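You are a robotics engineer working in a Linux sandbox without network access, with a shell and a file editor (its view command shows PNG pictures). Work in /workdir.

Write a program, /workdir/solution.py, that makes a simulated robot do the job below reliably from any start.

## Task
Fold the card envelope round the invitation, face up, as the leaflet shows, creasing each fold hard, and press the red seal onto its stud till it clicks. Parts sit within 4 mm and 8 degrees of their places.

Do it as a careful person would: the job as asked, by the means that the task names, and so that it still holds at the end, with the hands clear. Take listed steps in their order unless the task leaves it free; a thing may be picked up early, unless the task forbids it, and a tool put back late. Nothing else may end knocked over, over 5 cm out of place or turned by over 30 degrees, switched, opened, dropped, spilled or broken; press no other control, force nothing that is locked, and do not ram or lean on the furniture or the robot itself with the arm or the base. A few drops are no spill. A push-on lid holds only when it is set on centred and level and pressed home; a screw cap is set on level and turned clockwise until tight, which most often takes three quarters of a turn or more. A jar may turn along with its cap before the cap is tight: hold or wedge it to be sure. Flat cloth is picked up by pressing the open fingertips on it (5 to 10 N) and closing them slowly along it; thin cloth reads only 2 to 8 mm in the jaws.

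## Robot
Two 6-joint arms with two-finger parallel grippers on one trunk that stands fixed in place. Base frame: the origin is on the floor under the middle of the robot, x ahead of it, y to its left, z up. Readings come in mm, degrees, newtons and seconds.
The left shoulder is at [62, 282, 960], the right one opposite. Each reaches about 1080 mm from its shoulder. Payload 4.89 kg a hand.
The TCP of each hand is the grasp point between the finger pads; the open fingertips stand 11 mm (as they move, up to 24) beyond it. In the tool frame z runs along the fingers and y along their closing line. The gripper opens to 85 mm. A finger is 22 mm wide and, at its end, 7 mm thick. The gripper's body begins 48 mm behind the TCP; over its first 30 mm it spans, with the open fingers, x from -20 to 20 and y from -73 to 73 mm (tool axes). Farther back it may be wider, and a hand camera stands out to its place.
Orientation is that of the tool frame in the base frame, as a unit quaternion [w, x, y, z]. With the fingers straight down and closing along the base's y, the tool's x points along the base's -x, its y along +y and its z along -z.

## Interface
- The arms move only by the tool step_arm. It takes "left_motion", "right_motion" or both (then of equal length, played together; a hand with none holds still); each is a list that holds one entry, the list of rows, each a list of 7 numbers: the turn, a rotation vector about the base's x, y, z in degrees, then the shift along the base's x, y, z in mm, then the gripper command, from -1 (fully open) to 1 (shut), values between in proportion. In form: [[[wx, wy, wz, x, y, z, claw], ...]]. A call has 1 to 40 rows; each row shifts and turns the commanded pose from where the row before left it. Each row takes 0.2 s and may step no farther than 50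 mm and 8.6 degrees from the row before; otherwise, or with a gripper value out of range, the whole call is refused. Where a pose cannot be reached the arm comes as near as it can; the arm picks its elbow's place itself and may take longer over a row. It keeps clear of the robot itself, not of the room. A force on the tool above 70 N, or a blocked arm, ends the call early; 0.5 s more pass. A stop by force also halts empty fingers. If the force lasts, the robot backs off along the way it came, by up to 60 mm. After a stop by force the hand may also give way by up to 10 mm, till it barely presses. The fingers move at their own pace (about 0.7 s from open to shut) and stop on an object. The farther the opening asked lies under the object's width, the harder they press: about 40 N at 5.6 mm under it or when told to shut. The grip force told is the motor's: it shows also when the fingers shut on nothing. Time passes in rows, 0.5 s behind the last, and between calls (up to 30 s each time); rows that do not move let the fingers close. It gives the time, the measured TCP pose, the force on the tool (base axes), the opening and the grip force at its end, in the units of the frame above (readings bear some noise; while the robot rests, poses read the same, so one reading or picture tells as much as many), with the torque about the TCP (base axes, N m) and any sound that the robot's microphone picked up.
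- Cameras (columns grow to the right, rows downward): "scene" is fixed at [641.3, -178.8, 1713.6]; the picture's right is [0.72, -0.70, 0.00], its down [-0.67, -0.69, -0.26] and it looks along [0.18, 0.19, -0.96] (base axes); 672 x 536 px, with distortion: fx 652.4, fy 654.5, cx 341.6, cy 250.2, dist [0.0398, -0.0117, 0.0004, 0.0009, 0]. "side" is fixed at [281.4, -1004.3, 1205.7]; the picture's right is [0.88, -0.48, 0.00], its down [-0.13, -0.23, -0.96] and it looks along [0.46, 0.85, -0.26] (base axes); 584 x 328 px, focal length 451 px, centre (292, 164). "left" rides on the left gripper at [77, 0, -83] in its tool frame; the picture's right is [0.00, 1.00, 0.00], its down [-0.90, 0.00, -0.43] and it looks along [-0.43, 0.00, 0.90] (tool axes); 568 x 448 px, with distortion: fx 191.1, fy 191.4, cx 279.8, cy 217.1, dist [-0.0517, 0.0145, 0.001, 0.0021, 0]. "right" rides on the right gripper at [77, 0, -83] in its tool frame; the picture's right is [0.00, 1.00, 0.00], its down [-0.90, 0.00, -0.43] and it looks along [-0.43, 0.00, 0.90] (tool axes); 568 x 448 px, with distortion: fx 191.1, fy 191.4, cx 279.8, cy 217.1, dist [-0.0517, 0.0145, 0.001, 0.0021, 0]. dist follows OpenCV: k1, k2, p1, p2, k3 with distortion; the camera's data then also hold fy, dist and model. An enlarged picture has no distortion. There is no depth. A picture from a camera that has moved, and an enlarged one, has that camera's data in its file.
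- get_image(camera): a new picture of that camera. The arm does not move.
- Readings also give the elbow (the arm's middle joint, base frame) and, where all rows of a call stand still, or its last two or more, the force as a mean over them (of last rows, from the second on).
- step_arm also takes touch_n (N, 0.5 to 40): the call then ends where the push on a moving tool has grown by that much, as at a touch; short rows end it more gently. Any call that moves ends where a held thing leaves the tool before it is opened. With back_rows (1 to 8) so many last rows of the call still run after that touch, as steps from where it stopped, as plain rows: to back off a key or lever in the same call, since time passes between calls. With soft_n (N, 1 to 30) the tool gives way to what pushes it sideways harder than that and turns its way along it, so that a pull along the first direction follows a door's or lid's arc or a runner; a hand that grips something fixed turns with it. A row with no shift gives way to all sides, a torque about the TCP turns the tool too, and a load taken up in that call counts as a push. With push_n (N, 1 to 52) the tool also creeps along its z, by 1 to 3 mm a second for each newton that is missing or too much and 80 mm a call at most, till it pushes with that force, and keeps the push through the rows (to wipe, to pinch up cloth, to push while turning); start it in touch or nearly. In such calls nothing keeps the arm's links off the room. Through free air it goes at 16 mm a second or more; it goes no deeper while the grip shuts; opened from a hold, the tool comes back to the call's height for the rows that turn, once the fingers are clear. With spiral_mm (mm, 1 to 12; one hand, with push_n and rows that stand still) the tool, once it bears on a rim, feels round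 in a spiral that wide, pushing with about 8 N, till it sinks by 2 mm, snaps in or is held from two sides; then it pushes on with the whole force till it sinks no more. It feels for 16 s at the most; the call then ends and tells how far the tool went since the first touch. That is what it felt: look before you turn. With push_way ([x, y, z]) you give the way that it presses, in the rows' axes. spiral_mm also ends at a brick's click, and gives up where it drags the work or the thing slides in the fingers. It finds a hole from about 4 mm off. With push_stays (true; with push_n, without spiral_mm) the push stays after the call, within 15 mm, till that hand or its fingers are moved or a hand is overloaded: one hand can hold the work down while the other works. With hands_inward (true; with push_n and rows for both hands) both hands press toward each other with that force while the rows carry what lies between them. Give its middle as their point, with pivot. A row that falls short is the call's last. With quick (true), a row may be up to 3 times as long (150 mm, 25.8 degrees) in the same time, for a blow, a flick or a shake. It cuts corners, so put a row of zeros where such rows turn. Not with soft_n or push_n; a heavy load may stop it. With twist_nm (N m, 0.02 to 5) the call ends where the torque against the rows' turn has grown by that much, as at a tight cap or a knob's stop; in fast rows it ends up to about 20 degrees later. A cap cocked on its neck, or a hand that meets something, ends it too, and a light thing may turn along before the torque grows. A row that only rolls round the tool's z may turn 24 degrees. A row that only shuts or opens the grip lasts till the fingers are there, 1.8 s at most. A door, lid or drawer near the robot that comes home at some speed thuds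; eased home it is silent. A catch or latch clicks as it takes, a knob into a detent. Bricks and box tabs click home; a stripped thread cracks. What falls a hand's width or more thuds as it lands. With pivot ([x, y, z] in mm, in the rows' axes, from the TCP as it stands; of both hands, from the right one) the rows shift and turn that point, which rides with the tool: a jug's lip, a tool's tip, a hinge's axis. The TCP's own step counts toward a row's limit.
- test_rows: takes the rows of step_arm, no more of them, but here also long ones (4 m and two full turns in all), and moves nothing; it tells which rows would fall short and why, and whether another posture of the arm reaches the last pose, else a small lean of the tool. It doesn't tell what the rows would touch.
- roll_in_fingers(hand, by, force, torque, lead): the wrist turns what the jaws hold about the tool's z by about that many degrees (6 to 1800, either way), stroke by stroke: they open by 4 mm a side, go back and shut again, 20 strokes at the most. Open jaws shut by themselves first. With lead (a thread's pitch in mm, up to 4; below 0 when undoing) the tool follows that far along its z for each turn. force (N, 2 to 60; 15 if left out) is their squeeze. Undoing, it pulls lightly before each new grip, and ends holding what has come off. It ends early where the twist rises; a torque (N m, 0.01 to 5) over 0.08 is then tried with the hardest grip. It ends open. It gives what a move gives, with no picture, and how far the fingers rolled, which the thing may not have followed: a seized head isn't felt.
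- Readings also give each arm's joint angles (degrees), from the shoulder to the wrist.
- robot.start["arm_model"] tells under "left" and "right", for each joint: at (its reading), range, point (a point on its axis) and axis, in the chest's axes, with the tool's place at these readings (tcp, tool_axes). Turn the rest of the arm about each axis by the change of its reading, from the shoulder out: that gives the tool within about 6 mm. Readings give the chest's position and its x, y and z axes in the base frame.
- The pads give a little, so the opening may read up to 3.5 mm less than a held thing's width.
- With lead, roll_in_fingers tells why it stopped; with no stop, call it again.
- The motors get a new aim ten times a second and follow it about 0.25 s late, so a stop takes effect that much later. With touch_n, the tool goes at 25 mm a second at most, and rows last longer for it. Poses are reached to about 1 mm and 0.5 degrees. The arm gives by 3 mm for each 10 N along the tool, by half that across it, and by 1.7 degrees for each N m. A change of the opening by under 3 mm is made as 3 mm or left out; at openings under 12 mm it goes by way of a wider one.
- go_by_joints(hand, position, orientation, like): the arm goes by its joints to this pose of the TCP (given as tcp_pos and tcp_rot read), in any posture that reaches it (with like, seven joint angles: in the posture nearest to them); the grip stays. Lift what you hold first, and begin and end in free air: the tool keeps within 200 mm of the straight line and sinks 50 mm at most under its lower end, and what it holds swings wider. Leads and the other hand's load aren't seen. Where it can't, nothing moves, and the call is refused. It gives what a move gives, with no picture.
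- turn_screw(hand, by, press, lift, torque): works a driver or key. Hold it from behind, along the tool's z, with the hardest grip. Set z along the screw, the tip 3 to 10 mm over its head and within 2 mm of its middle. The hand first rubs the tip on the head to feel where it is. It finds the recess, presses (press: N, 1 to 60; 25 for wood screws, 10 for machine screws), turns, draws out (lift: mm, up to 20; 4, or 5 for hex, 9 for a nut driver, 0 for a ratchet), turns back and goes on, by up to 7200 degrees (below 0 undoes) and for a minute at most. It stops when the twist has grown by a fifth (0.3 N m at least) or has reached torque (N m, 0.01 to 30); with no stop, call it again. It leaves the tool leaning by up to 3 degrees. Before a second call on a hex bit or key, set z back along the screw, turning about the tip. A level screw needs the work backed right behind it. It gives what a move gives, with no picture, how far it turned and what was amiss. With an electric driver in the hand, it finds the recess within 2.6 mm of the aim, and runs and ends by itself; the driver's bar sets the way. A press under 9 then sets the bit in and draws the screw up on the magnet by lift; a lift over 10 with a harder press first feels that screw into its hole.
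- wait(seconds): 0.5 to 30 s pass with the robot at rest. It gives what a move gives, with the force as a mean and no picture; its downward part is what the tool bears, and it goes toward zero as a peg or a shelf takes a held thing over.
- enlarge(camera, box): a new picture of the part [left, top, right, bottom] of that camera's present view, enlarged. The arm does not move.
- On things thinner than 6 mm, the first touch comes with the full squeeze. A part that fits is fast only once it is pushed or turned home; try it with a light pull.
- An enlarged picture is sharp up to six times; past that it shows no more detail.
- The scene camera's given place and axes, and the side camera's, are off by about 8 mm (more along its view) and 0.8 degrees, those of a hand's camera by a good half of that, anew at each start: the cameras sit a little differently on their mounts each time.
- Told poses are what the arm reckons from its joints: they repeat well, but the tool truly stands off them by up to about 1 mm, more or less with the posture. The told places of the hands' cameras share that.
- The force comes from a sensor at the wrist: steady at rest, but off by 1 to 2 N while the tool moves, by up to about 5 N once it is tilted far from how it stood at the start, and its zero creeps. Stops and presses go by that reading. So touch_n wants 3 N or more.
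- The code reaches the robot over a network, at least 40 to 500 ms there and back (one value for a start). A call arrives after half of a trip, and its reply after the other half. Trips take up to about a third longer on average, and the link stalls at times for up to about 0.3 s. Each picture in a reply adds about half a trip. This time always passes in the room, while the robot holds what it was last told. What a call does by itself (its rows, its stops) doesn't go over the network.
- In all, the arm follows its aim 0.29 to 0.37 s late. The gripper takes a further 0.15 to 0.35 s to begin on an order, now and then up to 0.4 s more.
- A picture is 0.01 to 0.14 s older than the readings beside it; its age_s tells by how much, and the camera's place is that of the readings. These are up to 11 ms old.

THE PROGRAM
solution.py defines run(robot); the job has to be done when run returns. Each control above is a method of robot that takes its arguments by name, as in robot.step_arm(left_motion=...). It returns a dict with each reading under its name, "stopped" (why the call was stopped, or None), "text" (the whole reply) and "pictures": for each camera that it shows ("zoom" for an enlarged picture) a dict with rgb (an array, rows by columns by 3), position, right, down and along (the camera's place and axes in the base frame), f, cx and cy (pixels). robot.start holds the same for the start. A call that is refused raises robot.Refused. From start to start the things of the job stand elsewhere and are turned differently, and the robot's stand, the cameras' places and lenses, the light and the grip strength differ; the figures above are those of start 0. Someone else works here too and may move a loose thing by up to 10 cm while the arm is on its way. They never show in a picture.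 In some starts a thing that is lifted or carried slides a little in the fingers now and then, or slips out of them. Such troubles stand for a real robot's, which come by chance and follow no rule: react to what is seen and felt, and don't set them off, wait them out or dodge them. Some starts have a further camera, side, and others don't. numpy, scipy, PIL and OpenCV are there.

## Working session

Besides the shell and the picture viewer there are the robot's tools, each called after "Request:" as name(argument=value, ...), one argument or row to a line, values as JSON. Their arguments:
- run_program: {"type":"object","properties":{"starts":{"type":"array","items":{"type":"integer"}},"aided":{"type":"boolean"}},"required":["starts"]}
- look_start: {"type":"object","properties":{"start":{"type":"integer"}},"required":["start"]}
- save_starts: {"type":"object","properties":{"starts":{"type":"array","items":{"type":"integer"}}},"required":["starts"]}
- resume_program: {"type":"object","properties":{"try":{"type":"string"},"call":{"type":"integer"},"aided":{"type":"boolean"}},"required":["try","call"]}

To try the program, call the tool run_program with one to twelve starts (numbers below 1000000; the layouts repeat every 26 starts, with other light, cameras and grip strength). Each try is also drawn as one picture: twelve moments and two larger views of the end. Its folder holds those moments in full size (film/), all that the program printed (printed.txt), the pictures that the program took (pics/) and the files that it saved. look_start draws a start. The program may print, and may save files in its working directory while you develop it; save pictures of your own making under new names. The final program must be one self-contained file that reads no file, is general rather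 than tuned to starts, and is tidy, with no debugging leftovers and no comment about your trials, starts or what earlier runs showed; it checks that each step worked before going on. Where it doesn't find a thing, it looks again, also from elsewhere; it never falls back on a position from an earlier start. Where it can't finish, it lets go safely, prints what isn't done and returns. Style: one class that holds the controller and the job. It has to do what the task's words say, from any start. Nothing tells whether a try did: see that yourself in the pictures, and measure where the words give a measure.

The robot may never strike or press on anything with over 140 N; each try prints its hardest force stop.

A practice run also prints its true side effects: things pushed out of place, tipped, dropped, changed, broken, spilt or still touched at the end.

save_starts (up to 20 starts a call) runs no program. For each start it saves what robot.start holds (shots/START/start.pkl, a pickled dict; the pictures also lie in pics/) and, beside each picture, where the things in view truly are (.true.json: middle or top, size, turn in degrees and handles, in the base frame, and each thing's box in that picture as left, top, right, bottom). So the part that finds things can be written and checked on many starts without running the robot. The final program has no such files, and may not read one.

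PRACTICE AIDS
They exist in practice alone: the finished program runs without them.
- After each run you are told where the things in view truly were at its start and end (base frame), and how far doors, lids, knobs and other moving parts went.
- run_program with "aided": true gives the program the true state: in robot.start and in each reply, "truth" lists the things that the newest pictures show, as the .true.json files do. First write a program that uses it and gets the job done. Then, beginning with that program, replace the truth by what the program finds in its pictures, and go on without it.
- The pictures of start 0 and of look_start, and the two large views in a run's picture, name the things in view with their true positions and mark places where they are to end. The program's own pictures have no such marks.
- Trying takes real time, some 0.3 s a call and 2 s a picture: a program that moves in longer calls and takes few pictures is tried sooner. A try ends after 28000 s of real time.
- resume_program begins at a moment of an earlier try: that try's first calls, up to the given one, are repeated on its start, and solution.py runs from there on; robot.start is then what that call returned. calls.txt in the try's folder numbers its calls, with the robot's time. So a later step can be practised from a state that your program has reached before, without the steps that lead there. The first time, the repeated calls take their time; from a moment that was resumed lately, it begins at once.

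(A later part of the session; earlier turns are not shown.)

View /workdir/view/a.png

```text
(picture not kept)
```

```bash
cd /workdir; for s in 0 1 2 3 4 24; do echo "--- $s"; grep -E 'card offset|covered|FORCE|leant|!!!|left push 10|push 12 tcp \[ *-?[0-9]\.[0-9] +-?6' runs/023_start$s/log.txt | grep -v click | cut -c1-150; grep -m2 'fit envelope' runs/023_start$s/log.txt | sed 's/.*err/err/' | cut -c1-30;  grep -m4 'fit card 0..l,0..s' runs/023_start$s/log.txt | cut -c1-100 | head -3; done
```

```text
--- 0
[21] left push 10 tcp [-120.3  118.4   22. ] F [-3.7  1.  12.7]
[62] card offset [-0.7 -0.4 -0.1] true [ 0. -1.  1.  0.]
[100] covered 0.7431103 le171 lo15 ri20 to15 card [-1. -1.  1.  0.] drift [ 1.6  2.1 -0.  -0.6]
[138] covered 0.72554445 le170 lo15 ri171 to16 card [0. 0. 1. 0.] drift [ 2.5  1.5 -0.  -0. ]
[177] covered 0.7427544 le178 lo178 ri178 to16 card [-1.  0.  1.  0.] drift [ 3.   2.  -0.   0.1]
[215] covered 0.7381743 le178 lo178 ri178 to175 card [-1.  0.  1. -1.] drift [ 4.8  1.4 -0.  -0.4]
err [ 0.7 -0.4 -1.1  0.1] ang 
err [ 0.2 -0.5  0.1  0.1] ang 
[43] fit card 019l,020s [61.5 -0.2  0.3] true [808.  27. 821.   1.] hits [86 95] 0.97 0.1s
[48] fit card 023l,024s [61.2 -0.1  0.2] true [807.  27. 789.   1.] hits [82 95] 0.96 0.1s
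[53] fit card 027l,028s [61.3 -0.2  0.2] true [806.  27. 778.   1.] hits [82 95] 0.96 0.1s
--- 1
[21] left push 10 tcp [-122.1  119.2   22.1] F [-2.3 -1.7 13. ]
[67] card offset [-0.4 -0.6 -0.2] true [-1. -1.  1.  0.]
[105] covered 0.640312 le171 lo15 ri20 to15 card [0. 0. 1. 0.] drift [ 2.6  1.2 -0.  -0.6]
[143] covered 0.6257528 le171 lo15 ri171 to16 card [ 0.  0.  1. -1.] drift [ 6.1  0.3 -0.  -0.4]
[182] covered 0.6468775 le178 lo178 ri178 to16 card [-1.  0.  1.  0.] drift [ 7.7  1.3 -0.  -0.7]
[220] covered 0.63309354 le178 lo178 ri178 to175 card [-1.  0.  1. -1.] drift [10.7  2.7 -0.  -1.3]
err [-0.1  0.6 -0.7 -0.2] ang 
err [-0.6  0.5  0.6 -0.2] ang 
[43] fit card 019l,020s [64.8 -0.1  0.3] true [817.  43. 820.   0.] hits [88 95] 0.96 0.1s
[48] fit card 023l,024s [64.9 -0.   0.3] true [814.  42. 821.   0.] hits [87 95] 0.96 0.1s
[53] fit card 027l,028s [64.4  0.   0.2] true [815.  42. 791.   0.] hits [86 96] 0.97 0.1s
--- 2
[21] left push 10 tcp [-121.1  119.    19.6] F [-3.4 -1.1 11.7]
[30] right FORCE  tcp [ -87.2 -245.2   43.5] F [ 2.4 -4.5  0.5]
[34] right FORCE  tcp [ -53.4 -245.2   43.6] F [ 1.3 -5.3  1.2]
[38] right FORCE  tcp [ -51.3 -244.8   75.8] F [ 1.8 -5.2  0.1]
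[39] right FORCE  tcp [ -51.2 -244.7   75.9] F [ 2.7 -4.9  0.7]
[40] right FORCE  tcp [ -52.8 -245.3  103.7] F [ 1.9 -4.9  0.6]
[41] right FORCE  tcp [-53.6   0.6  98.8] F [ 1.7 -5.   0.6]
[46] right FORCE  tcp [-52.5   0.6  68. ] F [ 1.8 -5.   0.7]
[51] right FORCE  tcp [-53.8  -0.2  58. ] F [ 2.  -4.9  0.7]
[56] right FORCE  tcp [-53.7  -0.2  58.2] F [ 2.1 -5.3  0.7]
[62] card offset [-0.2 -0.2  0.3] true [0. 0. 1. 0.]
[65] right FORCE  tcp [ -6.5 -45.6  89.9] F [ 1.9 -4.6  1. ]
[70] right FORCE  tcp [ -6.4 -46.7  50.5] F [ 2.4 -4.3  1.7]
[100] covered 0.7289079 le171 lo15 ri20 to15 card [0. 0. 1. 0.] drift [ 2.5  1.6 -0.  -0.3]
[138] covered 0.710885 le171 lo15 ri171 to16 card [0. 0. 1. 0.] drift [ 3.8  0.3 -0.  -0.3]
[177] covered 0.74620724 le178 lo178 ri178 to16 card [-1.  0.  1.  0.] drift [ 3.5  0.8 -0.  -0.1]
[180] right FORCE  tcp [-54.5 -43.9  93.9] F [ 1.9 -4.5  1.1]
[215] covered 0.7223511 le178 lo178 ri178 to175 card [-1.  0.  1.  0.] drift [ 6.5  2.2 -0.  -0.5]
[233] right FORCE  tcp [ 43.  -64.   81.6] F [ 2.8 -6.4  1.3]
[237] right FORCE  tcp [ 43.6 -64.6  51.7] F [ 2.9 -5.9  1.7]
[238] right FORCE  tcp [ 42.8 -64.   28. ] F [ 2.8 -5.8  1. ]
[255] right FORCE  tcp [ 41.7 -64.8  62.3] F [ 2.3 -5.3  1. ]
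err [-1.2 -0.4  1.3  0.1] ang 
err [-0.7 -0.4  0.1  0.1] ang 
[43] fit card 019l,020s [61.8  0.   0.1] true [856. 144. 819.   1.] hits [88 96] 0.97 0.1s
[48] fit card 023l,024s [61.9 -0.2 -0. ] true [857. 143. 788.   1.] hits [84 96] 0.97 0.1s
[53] fit card 027l,028s [61.8 -0.1 -0. ] true [856. 143. 778.   1.] hits [83 96] 0.97 0.1s
--- 3
[21] left push 10 tcp [-120.2  118.1   22.9] F [-3.4  0.5  9.8]
[67] card offset [-0.3  0.6 -0.2] true [ 0.  0.  1. -1.]
[105] covered 0.64422756 le171 lo15 ri20 to15 card [0. 1. 1. 0.] drift [ 1.1  1.8 -0.  -0.4]
[143] covered 0.63043064 le171 lo15 ri171 to16 card [0. 1. 1. 0.] drift [ 3.2  2.2 -0.   0.1]
[182] covered 0.65158975 le178 lo178 ri178 to16 card [0. 1. 1. 0.] drift [ 3.5  2.3 -0.  -0.1]
[220] covered 0.6450464 le178 lo178 ri178 to175 card [0. 1. 1. 0.] drift [ 5.7  3.1 -0.  -0.9]
err [ 0.7  0.7 -0.5 -0.3] ang 
err [-0.1  0.6  1.6 -0.3] ang 
[43] fit card 019l,020s [64.   0.1  0.2] true [858.  80. 822.  -2.] hits [84 96] 0.97 0.1s
[48] fit card 023l,024s [63.8 -0.   0.1] true [856.  80. 822.  -2.] hits [86 96] 0.97 0.1s
[53] fit card 027l,028s [63.4  0.1  0. ] true [856.  80. 792.  -2.] hits [84 96] 0.97 0.1s
--- 4
[21] left push 10 tcp [-120.5  118.6   22.1] F [-3.2 -0.1 10.9]
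[67] card offset [ 1.5 -0.   0.3] true [2. 0. 1. 0.]
[105] covered 0.60177857 le171 lo15 ri20 to15 card [1. 0. 1. 1.] drift [ 2.8  1.1 -0.  -0.3]
[143] covered 0.58571124 le171 lo15 ri171 to16 card [1. 0. 1. 0.] drift [ 5.7  0.6 -0.   0.1]
[182] covered 0.6029519 le178 lo178 ri178 to16 card [1. 0. 1. 1.] drift [ 5.9  1.1 -0.  -0.1]
[220] covered 0.60163134 le178 lo178 ri178 to175 card [ 1. -1.  1.  0.] drift [ 7.5  1.3 -0.  -0.8]
err [ 0.7 -0.1  0.2 -0.5] ang 
err [ 0.1 -0.1  1.5 -0.5] ang 
[43] fit card 019l,020s [64.6 -0.3  0.8] true [821.  19. 819.  -1.] hits [86 95] 0.96 0.1s
[48] fit card 023l,024s [64.8 -0.3  0.8] true [817.  19. 822.  -1.] hits [87 95] 0.96 0.1s
[53] fit card 027l,028s [64.2 -0.2  0.7] true [817.  19. 790.  -2.] hits [82 95] 0.95 0.1s
--- 24
[21] left push 10 tcp [-121.1  119.1   19.5] F [-0.8  0.4 11.7]
   >> [34] the right forearm leant on something, up to 79 N | hardest press of base, trunk or arm so far: 79 N | stops so far: 1 | stopped in row 6 (r
[67] card offset [ 6.6  0.2 -0.2] true [6. 0. 1. 0.]
[71] right push 12 tcp [ -0.1 -61.6  24.6] F [-4.8 -0.3 11.6]
[84] card offset [ 1.6 -0.  -0.2] true [1. 0. 1. 0.]
[122] covered 0.6959711 le171 lo15 ri20 to15 card [1. 0. 1. 0.] drift [ 1.6  2.5 -0.  -0. ]
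[136] right FORCE  tcp [ -19.3 -133.8   29.9] F [-5.  -0.2  3.8]
[160] covered 0.673881 le171 lo15 ri171 to16 card [ 1.  0.  1. -1.] drift [ 2.3  1.3 -0.   0.5]
[199] covered 0.7123306 le178 lo178 ri178 to16 card [ 1.  0.  1. -1.] drift [ 3.7  1.4 -0.   0.4]
[237] covered 0.68055177 le178 lo178 ri178 to175 card [1. 0. 1. 0.] drift [ 6.3  2.7 -0.   0.1]
[254] right FORCE  tcp [ 42.5 -65.   81.2] F [-4.8 -0.6  2.2]
[306] right FORCE  tcp [ 43.1 -64.5  51.1] F [-4.5 -0.1  2.4]
err [-1.6  0.3  1.8  0.1] ang 
err [-1.1  0.4  0.5  0.1] ang 
[43] fit card 019l,020s [71.6  1.1  1.3] true [825.  82. 815.   5.] hits [92 95] 0.96 0.1s
[48] fit card 023l,024s [70.9  0.7  1.3] true [816.  80. 821.   4.] hits [91 95] 0.96 0.1s
[53] fit card 027l,028s [70.8  1.   1.3] true [817.  81. 788.   4.] hits [91 95] 0.96 0.1s
```

```bash
cd /workdir; wc -l main.py dev.py; sed -n 1,420p main.py
```

```text
  816 main.py
   74 dev.py
  890 total
"""Fold a card envelope round an invitation and snap the seal onto its stud.

Lengths are in mm, angles in degrees, forces in N. A frame is (x, y, z, yaw) in the base frame.
The envelope's frame lies on the mat under the middle panel, x toward the flap with the hole.
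A stance is (azimuth, lean, yaw): the fingers lean from straight down toward the azimuth.
"""
import cv2
import numpy as np
from numpy.lib.stride_tricks import sliding_window_view
from scipy.optimize import least_squares
from scipy.spatial.transform import Rotation

HANDS = ("left", "right")
OTHER = {"left": "right", "right": "left"}
DOWN = np.diag([-1.0, 1.0, -1.0])
UP = np.array([0.0, 0.0, 1.0])

# The parts. A flap's shape lists (distance from the fold, half width).
MAT_SIZE = (295.0, 335.0)
PANEL_THICK = 1.3
CARD_HALF = (54.0, 50.0)
CARD_THICK = 1.6
STAND_HEIGHT = 38.0
SEAL_WIDTH, SEAL_HEIGHT = 33.0, 11.0
STUD = (5.0, 0.0, 9.5)
SIDE_SHAPE = [(0, 59.2), (38, 42), (44, 38), (50, 31.5), (54, 24), (56, 15)]
FLAPS = {
    "left": dict(azimuth=90, hinge=59, height=2.7, rest=19.8, shape=SIDE_SHAPE),
    "right": dict(azimuth=-90, hinge=59, height=2.7, rest=19.8, shape=SIDE_SHAPE),
    "long": dict(azimuth=180, hinge=63, height=3.3, rest=13.6,
                 shape=[(0, 58.3), (68, 50.2), (77, 47), (84, 41.5), (89, 34.5), (92.3, 25)]),
    "top": dict(azimuth=0, hinge=63, height=4.0, rest=14.6,
                shape=[(0, 58.5), (54, 54.2), (62, 51.7), (70, 47), (75, 41), (79, 31), (80, 22)]),
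}

# How each flap is folded. The lower finger follows keys of (flap angle, distance from the fold,
# place along it) while the other hand pins the envelope. The flap then hides the spot `covers`.
FOLDS = {
    "left": dict(hand="left", stance=(-65, 40, 25), jaws=24,
                 keys=[(14, 47, 4), (50, 46, 4), (130, 40, 2), (165, 26, 0)],
                 pin=(0, -32, 3), pin_stance=(65, 40, -25), crease_stance=(-65, 40, 25), covers=(0, 14)),
    "right": dict(hand="right", stance=(60, 40, -30), jaws=24,
                  keys=[(14, 47, -4), (50, 46, -4), (130, 40, -2), (165, 26, 0)],
                  pin=(0, 44, 5), pin_stance=(-65, 40, 25), crease_stance=(65, 40, -25), covers=(0, -14)),
    "long": dict(hand="right", stance=(15, 45, 105), jaws=24,
                 keys=[(9, 84, 24), (45, 83, 24), (130, 77, 26), (168, 60, 28)],
                 pin=(48, 42, 5), pin_stance=(-80, 40, 10), crease_stance=(15, 45, 105), covers=(-30, 0)),
    "top": dict(hand="left", stance=(-65, 55, 25), jaws=60,
                keys=[(9, 62, 49), (35, 58, 42), (110, 56, 42), (165, 50, 32)],
                pin=(-48, -30, 6), pin_stance=(65, 40, -25), crease_stance=(-55, 35, 35), covers=(42, 0)),
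}
CREASE_FORCE = 35
PIN_FORCE = 12

# Fingertip places in the envelope's frame, with their stances.
STANDBY = {"left": ((-40, 195, 150), (-50, 20, 20)), "right": ((-80, -290, 170), (50, 25, -10))}
OVERHEAD = ((40, 40, 130), (-20, 17, 0))
SURVEY = {
    "left": [((0, 20, 190), (-20, 10, -90)), ((-110, 40, 160), (0, 35, 100)), ((-10, 110, 150), (-60, 35, 15))],
    "right": [((-90, -40, 170), (30, 30, -90)), ((-120, -20, 160), (0, 35, 100)), ((-10, -110, 150), (60, 35, -15))],
}

# What tells a part from its background: weights of log R, G, B, the least step of their sum
# across the part's edge, and the colour channel in which that edge is sharpest.
LOOKS = {"envelope": ((1.5, -1.0, -0.5), 0.7, 0), "card": ((0.0, 0.0, 1.0), 0.25, 2)}
SEAL_HUE = (1.0, -2.0, 1.0)
BRASS_HUE = (0.0, 1.0, -1.0)

# Expected errors of a camera's given pose: shift, then turn.
MOUNT_SPREAD = {"scene": [8, 8, 15, 0.6, 0.6, 0.6], "left": [4, 4, 6, 0.35, 0.35, 0.35],
                "right": [4, 4, 6, 0.35, 0.35, 0.35]}
POSTURE_SPREAD = [0.6, 0.6, 0.6, 0.12, 0.12, 0.12]


class EnvelopeJob:
    """The arm controller, the vision and the steps of the job. A failed check raises RuntimeError."""

    def __init__(self, robot):
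        self.robot = robot
        self.state = robot.start
        self.jaws = {hand: min(85.0, robot.start[hand + "_opening"]) for hand in HANDS}
        self.loaded = set()
        self.clicked = False
        self.card_taken = False
        self.trim = {name: np.zeros(6) for name in robot.start["pictures"]}
        self.lenses = {name: self.make_view(name, picture) for name, picture in robot.start["pictures"].items()}
        self.home = None
        self.env = None
        self.open_flaps = {name: flap["rest"] for name, flap in FLAPS.items()}
        self.folded = []

    # ---------------------------------------------------------------- geometry

    @staticmethod
    def turn(degrees):
        return Rotation.from_euler("z", degrees, degrees=True).as_matrix()

    def place(self, points, frame=None):
        """Points of a frame (the envelope's by default) in the base frame."""
        frame = self.env if frame is None else frame
        return np.asarray(points, float) @ self.turn(frame[3]).T + frame[:3]

    def local(self, points, frame=None):
        frame = self.env if frame is None else frame
        return (np.asarray(points, float) - frame[:3]) @ self.turn(frame[3])

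    def compose(self, angles):
        """Tool orientation from (tilt about x, tilt about y, yaw)."""
        return Rotation.from_rotvec([angles[0], angles[1], 0], degrees=True).as_matrix() @ self.turn(angles[2]) @ DOWN

    def decompose(self, rot):
        axis = np.cross(-UP, rot[:, 2])
        sine = np.linalg.norm(axis) + 1e-12
        tilt = axis[:2] / sine * np.degrees(np.arctan2(sine, -rot[2, 2]))
        rest = self.compose([*tilt, 0]) @ DOWN
        rest = rest.T @ rot @ DOWN
        return np.r_[tilt, np.degrees(np.arctan2(rest[1, 0], rest[0, 0]))]

    def orient(self, stance, frame=None):
        azimuth, lean, yaw = stance
        heading = (self.env if frame is None else frame)[3]
        return self.compose([*(self.turn(azimuth + heading) @ [0, -lean, 0])[:2], yaw + heading])

    @staticmethod
    def reach(jaws):
        """How far the fingertips stand beyond the TCP at this opening."""
        return float(np.interp(jaws, [0, 20, 40, 60, 85], [23.5, 22.6, 20.8, 17.6, 11]))

    def tip_at(self, point, stance, frame=None, jaws=0):
        """The TCP pose that puts the middle of the fingertips at a point of a frame."""
        rot = self.orient(stance, frame)
        return self.place(point, frame) - self.reach(jaws) * rot[:, 2], rot

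    @staticmethod
    def segments(corners, length=4.0):
        """Cut a line into short pieces. Outlines run with the part on their left, seen from above."""
        pieces = []
        for a, b in zip(corners[:-1], corners[1:]):
            points = np.linspace(a, b, max(1, round(np.linalg.norm(np.subtract(b, a)) / length)) + 1)
            pieces += zip(points[:-1], points[1:])
        return np.array(pieces)

    # ---------------------------------------------------------------- arms

    def pose(self, hand):
        w, x, y, z = self.state[hand + "_tcp_rot"]
        return np.array(self.state[hand + "_tcp_pos"], float), Rotation.from_quat([x, y, z, w]).as_matrix()

    def send(self, hand, rows, **options):
        """Play rows of (turn, shift) with the present jaw opening; tell whether a touch ended them."""
        claw = 1 - 2 * self.jaws[hand] / 85
        rows = [[*map(float, row), float(claw)] for row in rows]
        for first in range(0, len(rows), 40):
            self.state = self.robot.step_arm(**{hand + "_motion": [rows[first:first + 40]]}, **options)
            text, stopped = self.state["text"], self.state["stopped"]
            self.clicked |= any(line.startswith("heard") and ("snap" in line or "click" in line)
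                                for line in text.splitlines())
            if "out of reach" in text:
                raise RuntimeError(f"the {hand} hand cannot reach its place")
            if stopped and "touch_n" in options:
                return True
            if stopped:
                raise RuntimeError(f"the {hand} hand was stopped: {stopped}")
        return False

    def move(self, hand, *poses, step=45.0, jaws=None, **options):
        """Go through TCP poses in straight lines and come to rest."""
        if hand in self.loaded:
            self.lift(hand)
        if jaws is not None:
            self.jaws[hand] = jaws
        position, rot = self.pose(hand)
        rows = []
        for goal, goal_rot in poses:
            a, b = self.decompose(rot), self.decompose(goal_rot)
            count = int(max(np.linalg.norm(goal - position) / step,
                            (np.linalg.norm((b - a)[:2]) + abs(b - a)[2]) / 8)) + 1
            for angles in np.linspace(a, b, count + 1)[1:]:
                new = self.compose(angles)
                rows.append([*Rotation.from_matrix(new @ rot.T).as_rotvec(degrees=True), *(goal - position) / count])
                rot = new
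            position = goal
        return self.send(hand, rows + [[0] * 6], **options)

    def settle(self, hand, pose):
        """Take out what is left of a move's error."""
        for _ in range(3):
            if np.linalg.norm(self.pose(hand)[0] - pose[0]) > 0.4:
                self.move(hand, pose, step=8)

    def lift(self, hand, height=45.0):
        self.loaded.discard(hand)
        self.send(hand, [[0, 0, 0, 0, 0, height / 5]] * 5)

    def grip(self, hand, jaws):
        self.jaws[hand] = jaws
        self.send(hand, [[0] * 6])
        return self.state[hand + "_opening"]

    def holds(self, hand):
        return self.jaws[hand] == 0 and self.state[hand + "_opening"] > 0.6

    def push(self, hand, force, rows=([0] * 6,) * 5, **options):
        self.loaded.add(hand)
        self.send(hand, rows, push_n=force, push_way=[0, 0, -1], **options)

    def press(self, hand, force, **options):
        """Push down from where the hand is until the force is there."""
        for _ in range(4):
            self.push(hand, force, **options)
            if self.state[hand + "_wrist_force"][2] > 0.9 * force - 2:
                return
        raise RuntimeError(f"the {hand} hand meets nothing to press on")

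    def hover(self, hand, point, stance, height=30.0):
        self.move(hand, self.tip_at(np.add(point, height * UP), stance), jaws=0)

    def press_at(self, hand, point, stance, force, **options):
        """Press the shut fingertips on a point of the envelope's frame."""
        self.hover(hand, point, stance)
        self.move(hand, self.tip_at(np.add(point, 7 * UP), stance), step=12)
        self.press(hand, force, **options)

    def go_standby(self, *hands):
        for hand in hands:
            if hand in self.loaded:
                self.lift(hand)
            position, rot = self.pose(hand)
            position[2] = max(position[2], self.home[2] + 110)
            self.move(hand, (position, rot), self.tip_at(*STANDBY[hand], self.home))

    # ---------------------------------------------------------------- cameras

    def make_view(self, name, picture):
        """A picture with its camera, whose pose is held in the frame of what carries it."""
        origin, mount = self.pose(name) if name in HANDS else (np.zeros(3), np.eye(3))
        axes = np.array([picture["right"], picture["down"], picture["along"]], float)
        smooth = cv2.GaussianBlur(picture["rgb"].astype(np.float32), (0, 0), 0.8)
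        return dict(name=name, origin=origin, mount=mount, eye=(picture["position"] - origin) @ mount,
                    axes=axes @ mount, f=picture["f"], centre=np.array([picture["cx"], picture["cy"]]),
                    rgb=smooth, log=np.log(smooth + 4))

    def camera(self, view, extra=0.0):
        """Place and axes of a view's camera, corrected by the calibration."""
        trim = self.trim[view["name"]] + extra
        axes = view["axes"] @ Rotation.from_rotvec(trim[3:], degrees=True).as_matrix().T
        return view["origin"] + view["mount"] @ (view["eye"] + trim[:3]), axes @ view["mount"].T

    def project(self, view, points, extra=0.0):
        """Pixels of points, and how many mm a pixel spans there."""
        eye, axes = self.camera(view, extra)
        seen = (points - eye) @ axes.T
        scale = np.maximum(seen[..., 2], 1.0) / view["f"]
        return view["centre"] + seen[..., :2] / scale[..., None], scale

    def rays(self, view, pixels):
        eye, axes = self.camera(view)
        return eye, ((pixels - view["centre"]) / view["f"]) @ axes[:2] + axes[2]

    def on_level(self, view, pixels, height):
        eye, rays = self.rays(view, pixels)
        return eye + rays * ((height - eye[2]) / np.minimum(rays[..., 2:], -1e-3))

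    @staticmethod
    def sample(image, pixels):
        return cv2.remap(image, pixels.astype(np.float32), None, cv2.INTER_LINEAR,
                         borderMode=cv2.BORDER_CONSTANT, borderValue=np.nan)

    def look(self, name, point=None, radius=0.0):
        """An enlarged picture of what lies round a point, or of the camera's whole view."""
        lens = dict(self.lenses[name])
        if name in HANDS:
            lens["origin"], lens["mount"] = self.pose(name)
        size = np.array(lens["rgb"].shape[1::-1])
        low, high = np.zeros(2), size
        if point is not None:
            ring = [self.turn(angle) @ [radius, 0, 0] for angle in range(0, 360, 20)]
            pixels = np.clip(self.project(lens, np.add(ring, point))[0], 0, size)
            half = np.clip((np.ptp(pixels, axis=0) / size).max(), 0.1, 1) * size / 2
            middle = np.clip((pixels.min(0) + pixels.max(0)) / 2, half, size - half)
            low, high = middle - half, middle + half
        self.state = {**self.state, **self.robot.enlarge(camera=name, box=[int(round(v)) for v in (*low, *high)])}
        return self.make_view(name, self.state["pictures"]["zoom"])

    def edges(self, view, outline, part, span, extra):
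        """Find the part's edge across each piece of an outline: piece numbers, pixels and normals."""
        weights, least, channel = LOOKS[part]
        ends, scale = self.project(view, outline, extra)
        along = ends[:, 1] - ends[:, 0]
        along /= np.linalg.norm(along, axis=1, keepdims=True) + 1e-9
        normal = np.c_[-along[:, 1], along[:, 0]]
        pitch = max(1.0, 0.5 / np.median(scale))
        count = int(span / np.median(scale) / pitch) + 1
        pixels = ends.mean(1)[:, None] + pitch * np.arange(-count - 6, count + 7)[:, None] * normal[:, None]
        hue, level = (sliding_window_view(
            np.mean([self.sample(image, pixels + k * pitch * along[:, None]) for k in (-1.5, 0, 1.5)], 0), 13, 1)
            for image in (view["log"] @ np.float32(weights), view["rgb"][..., channel].copy()))
        step = np.median(hue[..., :4], -1) - hue[..., 9:].max(-1)
        brighter = level[..., 3] > 1.25 * level[..., 9]
        score = np.where((step > least) & brighter, level[..., 5] - level[..., 7], 0)
        pieces = np.flatnonzero(score.max(1) > 0)
        best = score[pieces].argmax(1)
        slope = np.maximum(-np.diff(level[pieces, best, 3:10]), 0) ** 2
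        offset = pitch * (best - count + slope @ np.arange(-2.5, 3) / slope.sum(1))
        return pieces, ends.mean(1)[pieces] + offset[:, None] * normal[pieces], normal[pieces]

    def fit(self, views, part, shape, guess, spread, spans=(8, 4, 2), calibrate=False):
        """Fit shape(values, eye) to a part's edges; give the values and, per view, the pieces found.

        Each hand view may shift a little by itself. With calibrate, the cameras' mounts are fitted too.
        """
        count = len(guess)
        owners = [view["name"] for view in views]
        groups = [([k], POSTURE_SPREAD) for k, name in enumerate(owners) if name in HANDS]
        mounts = sorted(set(owners)) if calibrate else []
        groups += [([k for k, owner in enumerate(owners) if owner == name], MOUNT_SPREAD[name]) for name in mounts]
        share = np.array([[k in members for members, _ in groups] for k in range(len(views))], float)
        scale = np.concatenate([spread, *(widths for _, widths in groups)])
        eyes = [self.camera(view)[0] for view in views]

        def unpack(x):
            x = x * scale
            return guess + x[:count], share @ x[count:].reshape(-1, 6)

        def misses(x, found):
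            values, extras = unpack(x)
            out = []
            for view, eye, extra, (pieces, pixels, normals) in zip(views, eyes, extras, found):
                expected, size = self.project(view, shape(values, eye)[pieces].mean(1), extra)
                out.append(((pixels - expected) * normals).sum(1) * size)
            return out

        def cost(x, found, soft):
            miss = np.concatenate(misses(x, found))
            return np.r_[np.sign(miss) * np.sqrt(np.log1p((miss / soft) ** 2)) * soft / 0.7, x]

        x = np.zeros(len(scale))
        for span in spans:
            values, extras = unpack(x)
            found = [self.edges(view, shape(values, eye), part, span, extra)
                     for view, eye, extra in zip(views, eyes, extras)]
            x = least_squares(cost, x, args=(found, max(0.5, span / 4)), max_nfev=8).x
        values = unpack(x)[0]
        hits = np.zeros((len(views), len(shape(values, eyes[0]))), bool)
        for row, (pieces, _, _), miss in zip(hits, found, misses(x, found)):
            row[pieces[np.abs(miss) < 1.2]] = True
        for name, trim in zip(mounts[::-1], (x * scale)[count:].reshape(-1, 6)[::-1]):
            self.trim[name] = self.trim[name] + trim
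        return values, hits

    def search(self, views, part, corners, around, half, turns):
        """The frame near a given one in which a flat polygon best matches the part's colour."""
        pitch = 2.5
        line = np.arange(-half, half + 1, pitch)
        grid = np.stack([*np.meshgrid(line, line), np.zeros((len(line),) * 2)], -1)
        layers = []
        for view in views:
            layer = self.sample(view["log"] @ np.float32(LOOKS[part][0]), self.project(view, self.place(grid, around))[0])
            known = np.isfinite(layer)
            layers.append(np.where(known, layer - np.median(layer[known]), 0) if known.any() else np.zeros_like(layer))
        evidence = np.mean(layers, 0).astype(np.float32)
        radius = int(np.linalg.norm(corners[:, :2], axis=1).max() / pitch) + 6
        results = []
        for angle in turns:
            body = np.zeros((2 * radius + 1,) * 2, np.float32)
            cv2.fillPoly(body, [np.int32(np.round((corners @ self.turn(angle).T)[:, :2] / pitch + radius))], 1.0)
            response = cv2.filter2D(evidence, -1, body - cv2.GaussianBlur(body, (0, 0), 2.5),
                                    borderType=cv2.BORDER_REPLICATE)
            _, score, _, (column, row) = cv2.minMaxLoc(response)
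            results.append((score, *self.place(grid[row, column], around), around[3] + angle))
        return np.array(max(results)[1:])

    @staticmethod
    def blobs(mask):
        """Pixels of the filled patches of a mask, the largest first."""
        mask = cv2.morphologyEx(mask.astype(np.uint8), cv2.MORPH_OPEN, np.ones((3, 3)))
        count, labels = cv2.connectedComponents(cv2.dilate(mask, np.ones((7, 7))))
        patches = [cv2.convexHull(cv2.findNonZero(mask * (labels == k)))[:, 0].astype(np.float32)
                   for k in range(1, count)]
        return sorted(patches, key=cv2.contourArea, reverse=True)

    # ---------------------------------------------------------------- finding the envelope

    def envelope_outline(self, frame, angles, eye):
        """Edges of the open flaps at these angles, and of the folds made, as seen from an eye."""
        parts = []
        for name, angle in zip(self.open_flaps, angles):
            flap = FLAPS[name]
            if "rim" not in flap:
                side = np.array(flap["shape"], float)
                flap["rim"] = self.segments(np.vstack([side * [1, -1], side[::-1]]))
            cos, sin = np.cos(np.radians(angle)), np.sin(np.radians(angle))
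            out, along, under = flap["rim"][..., 0], flap["rim"][..., 1], flap["height"] - PANEL_THICK
            points = np.stack([flap["hinge"] + out * cos + under * sin, along,
                               flap["height"] + out * sin - under * cos], -1)
            parts.append(points @ self.turn(flap["azimuth"]).T)
        for name in self.folded:
            flap = FLAPS[name]
            outside = (self.local(eye, frame) @ self.turn(flap["azimuth"]))[0] > flap["hinge"]
            height = 0.5 if outside else 2 * flap["height"]
            along = np.arange(-52.0, 52.0, 4.0)[:, None] + [0, 4]
            points = np.stack([np.full_like(along, flap["hinge"]), along, np.full_like(along, height)], -1)
            parts.append(points @ self.turn(flap["azimuth"]).T)
        return self.place(np.vstack(parts), frame)

    def fit_envelope(self, views, guess, spans=(8, 4, 2), height_spread=0.01, calibrate=False):
        angles = list(self.open_flaps.values())
        values, hits = self.fit(views, "envelope", lambda v, eye: self.envelope_outline(v[:4], v[4:], eye),
                                np.r_[guess, angles], [30, 30, height_spread, 10] + [1.0] * len(angles),
                                spans, calibrate)
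        return values[:4], hits

    def search_envelope(self, views, around):
        corners = []
        for name in ("top", "left", "long", "right"):
            flap = FLAPS[name]
            side = np.array(flap["shape"] if name in self.open_flaps else flap["shape"][:1], float)
            rim = np.vstack([side * [1, -1], side[::-1]]) * [0.96, 1] + [flap["hinge"], 0]
            corners.append(np.c_[rim, np.zeros(len(rim))] @ self.turn(flap["azimuth"]).T)
        raised = np.r_[8 * UP, 0]
```

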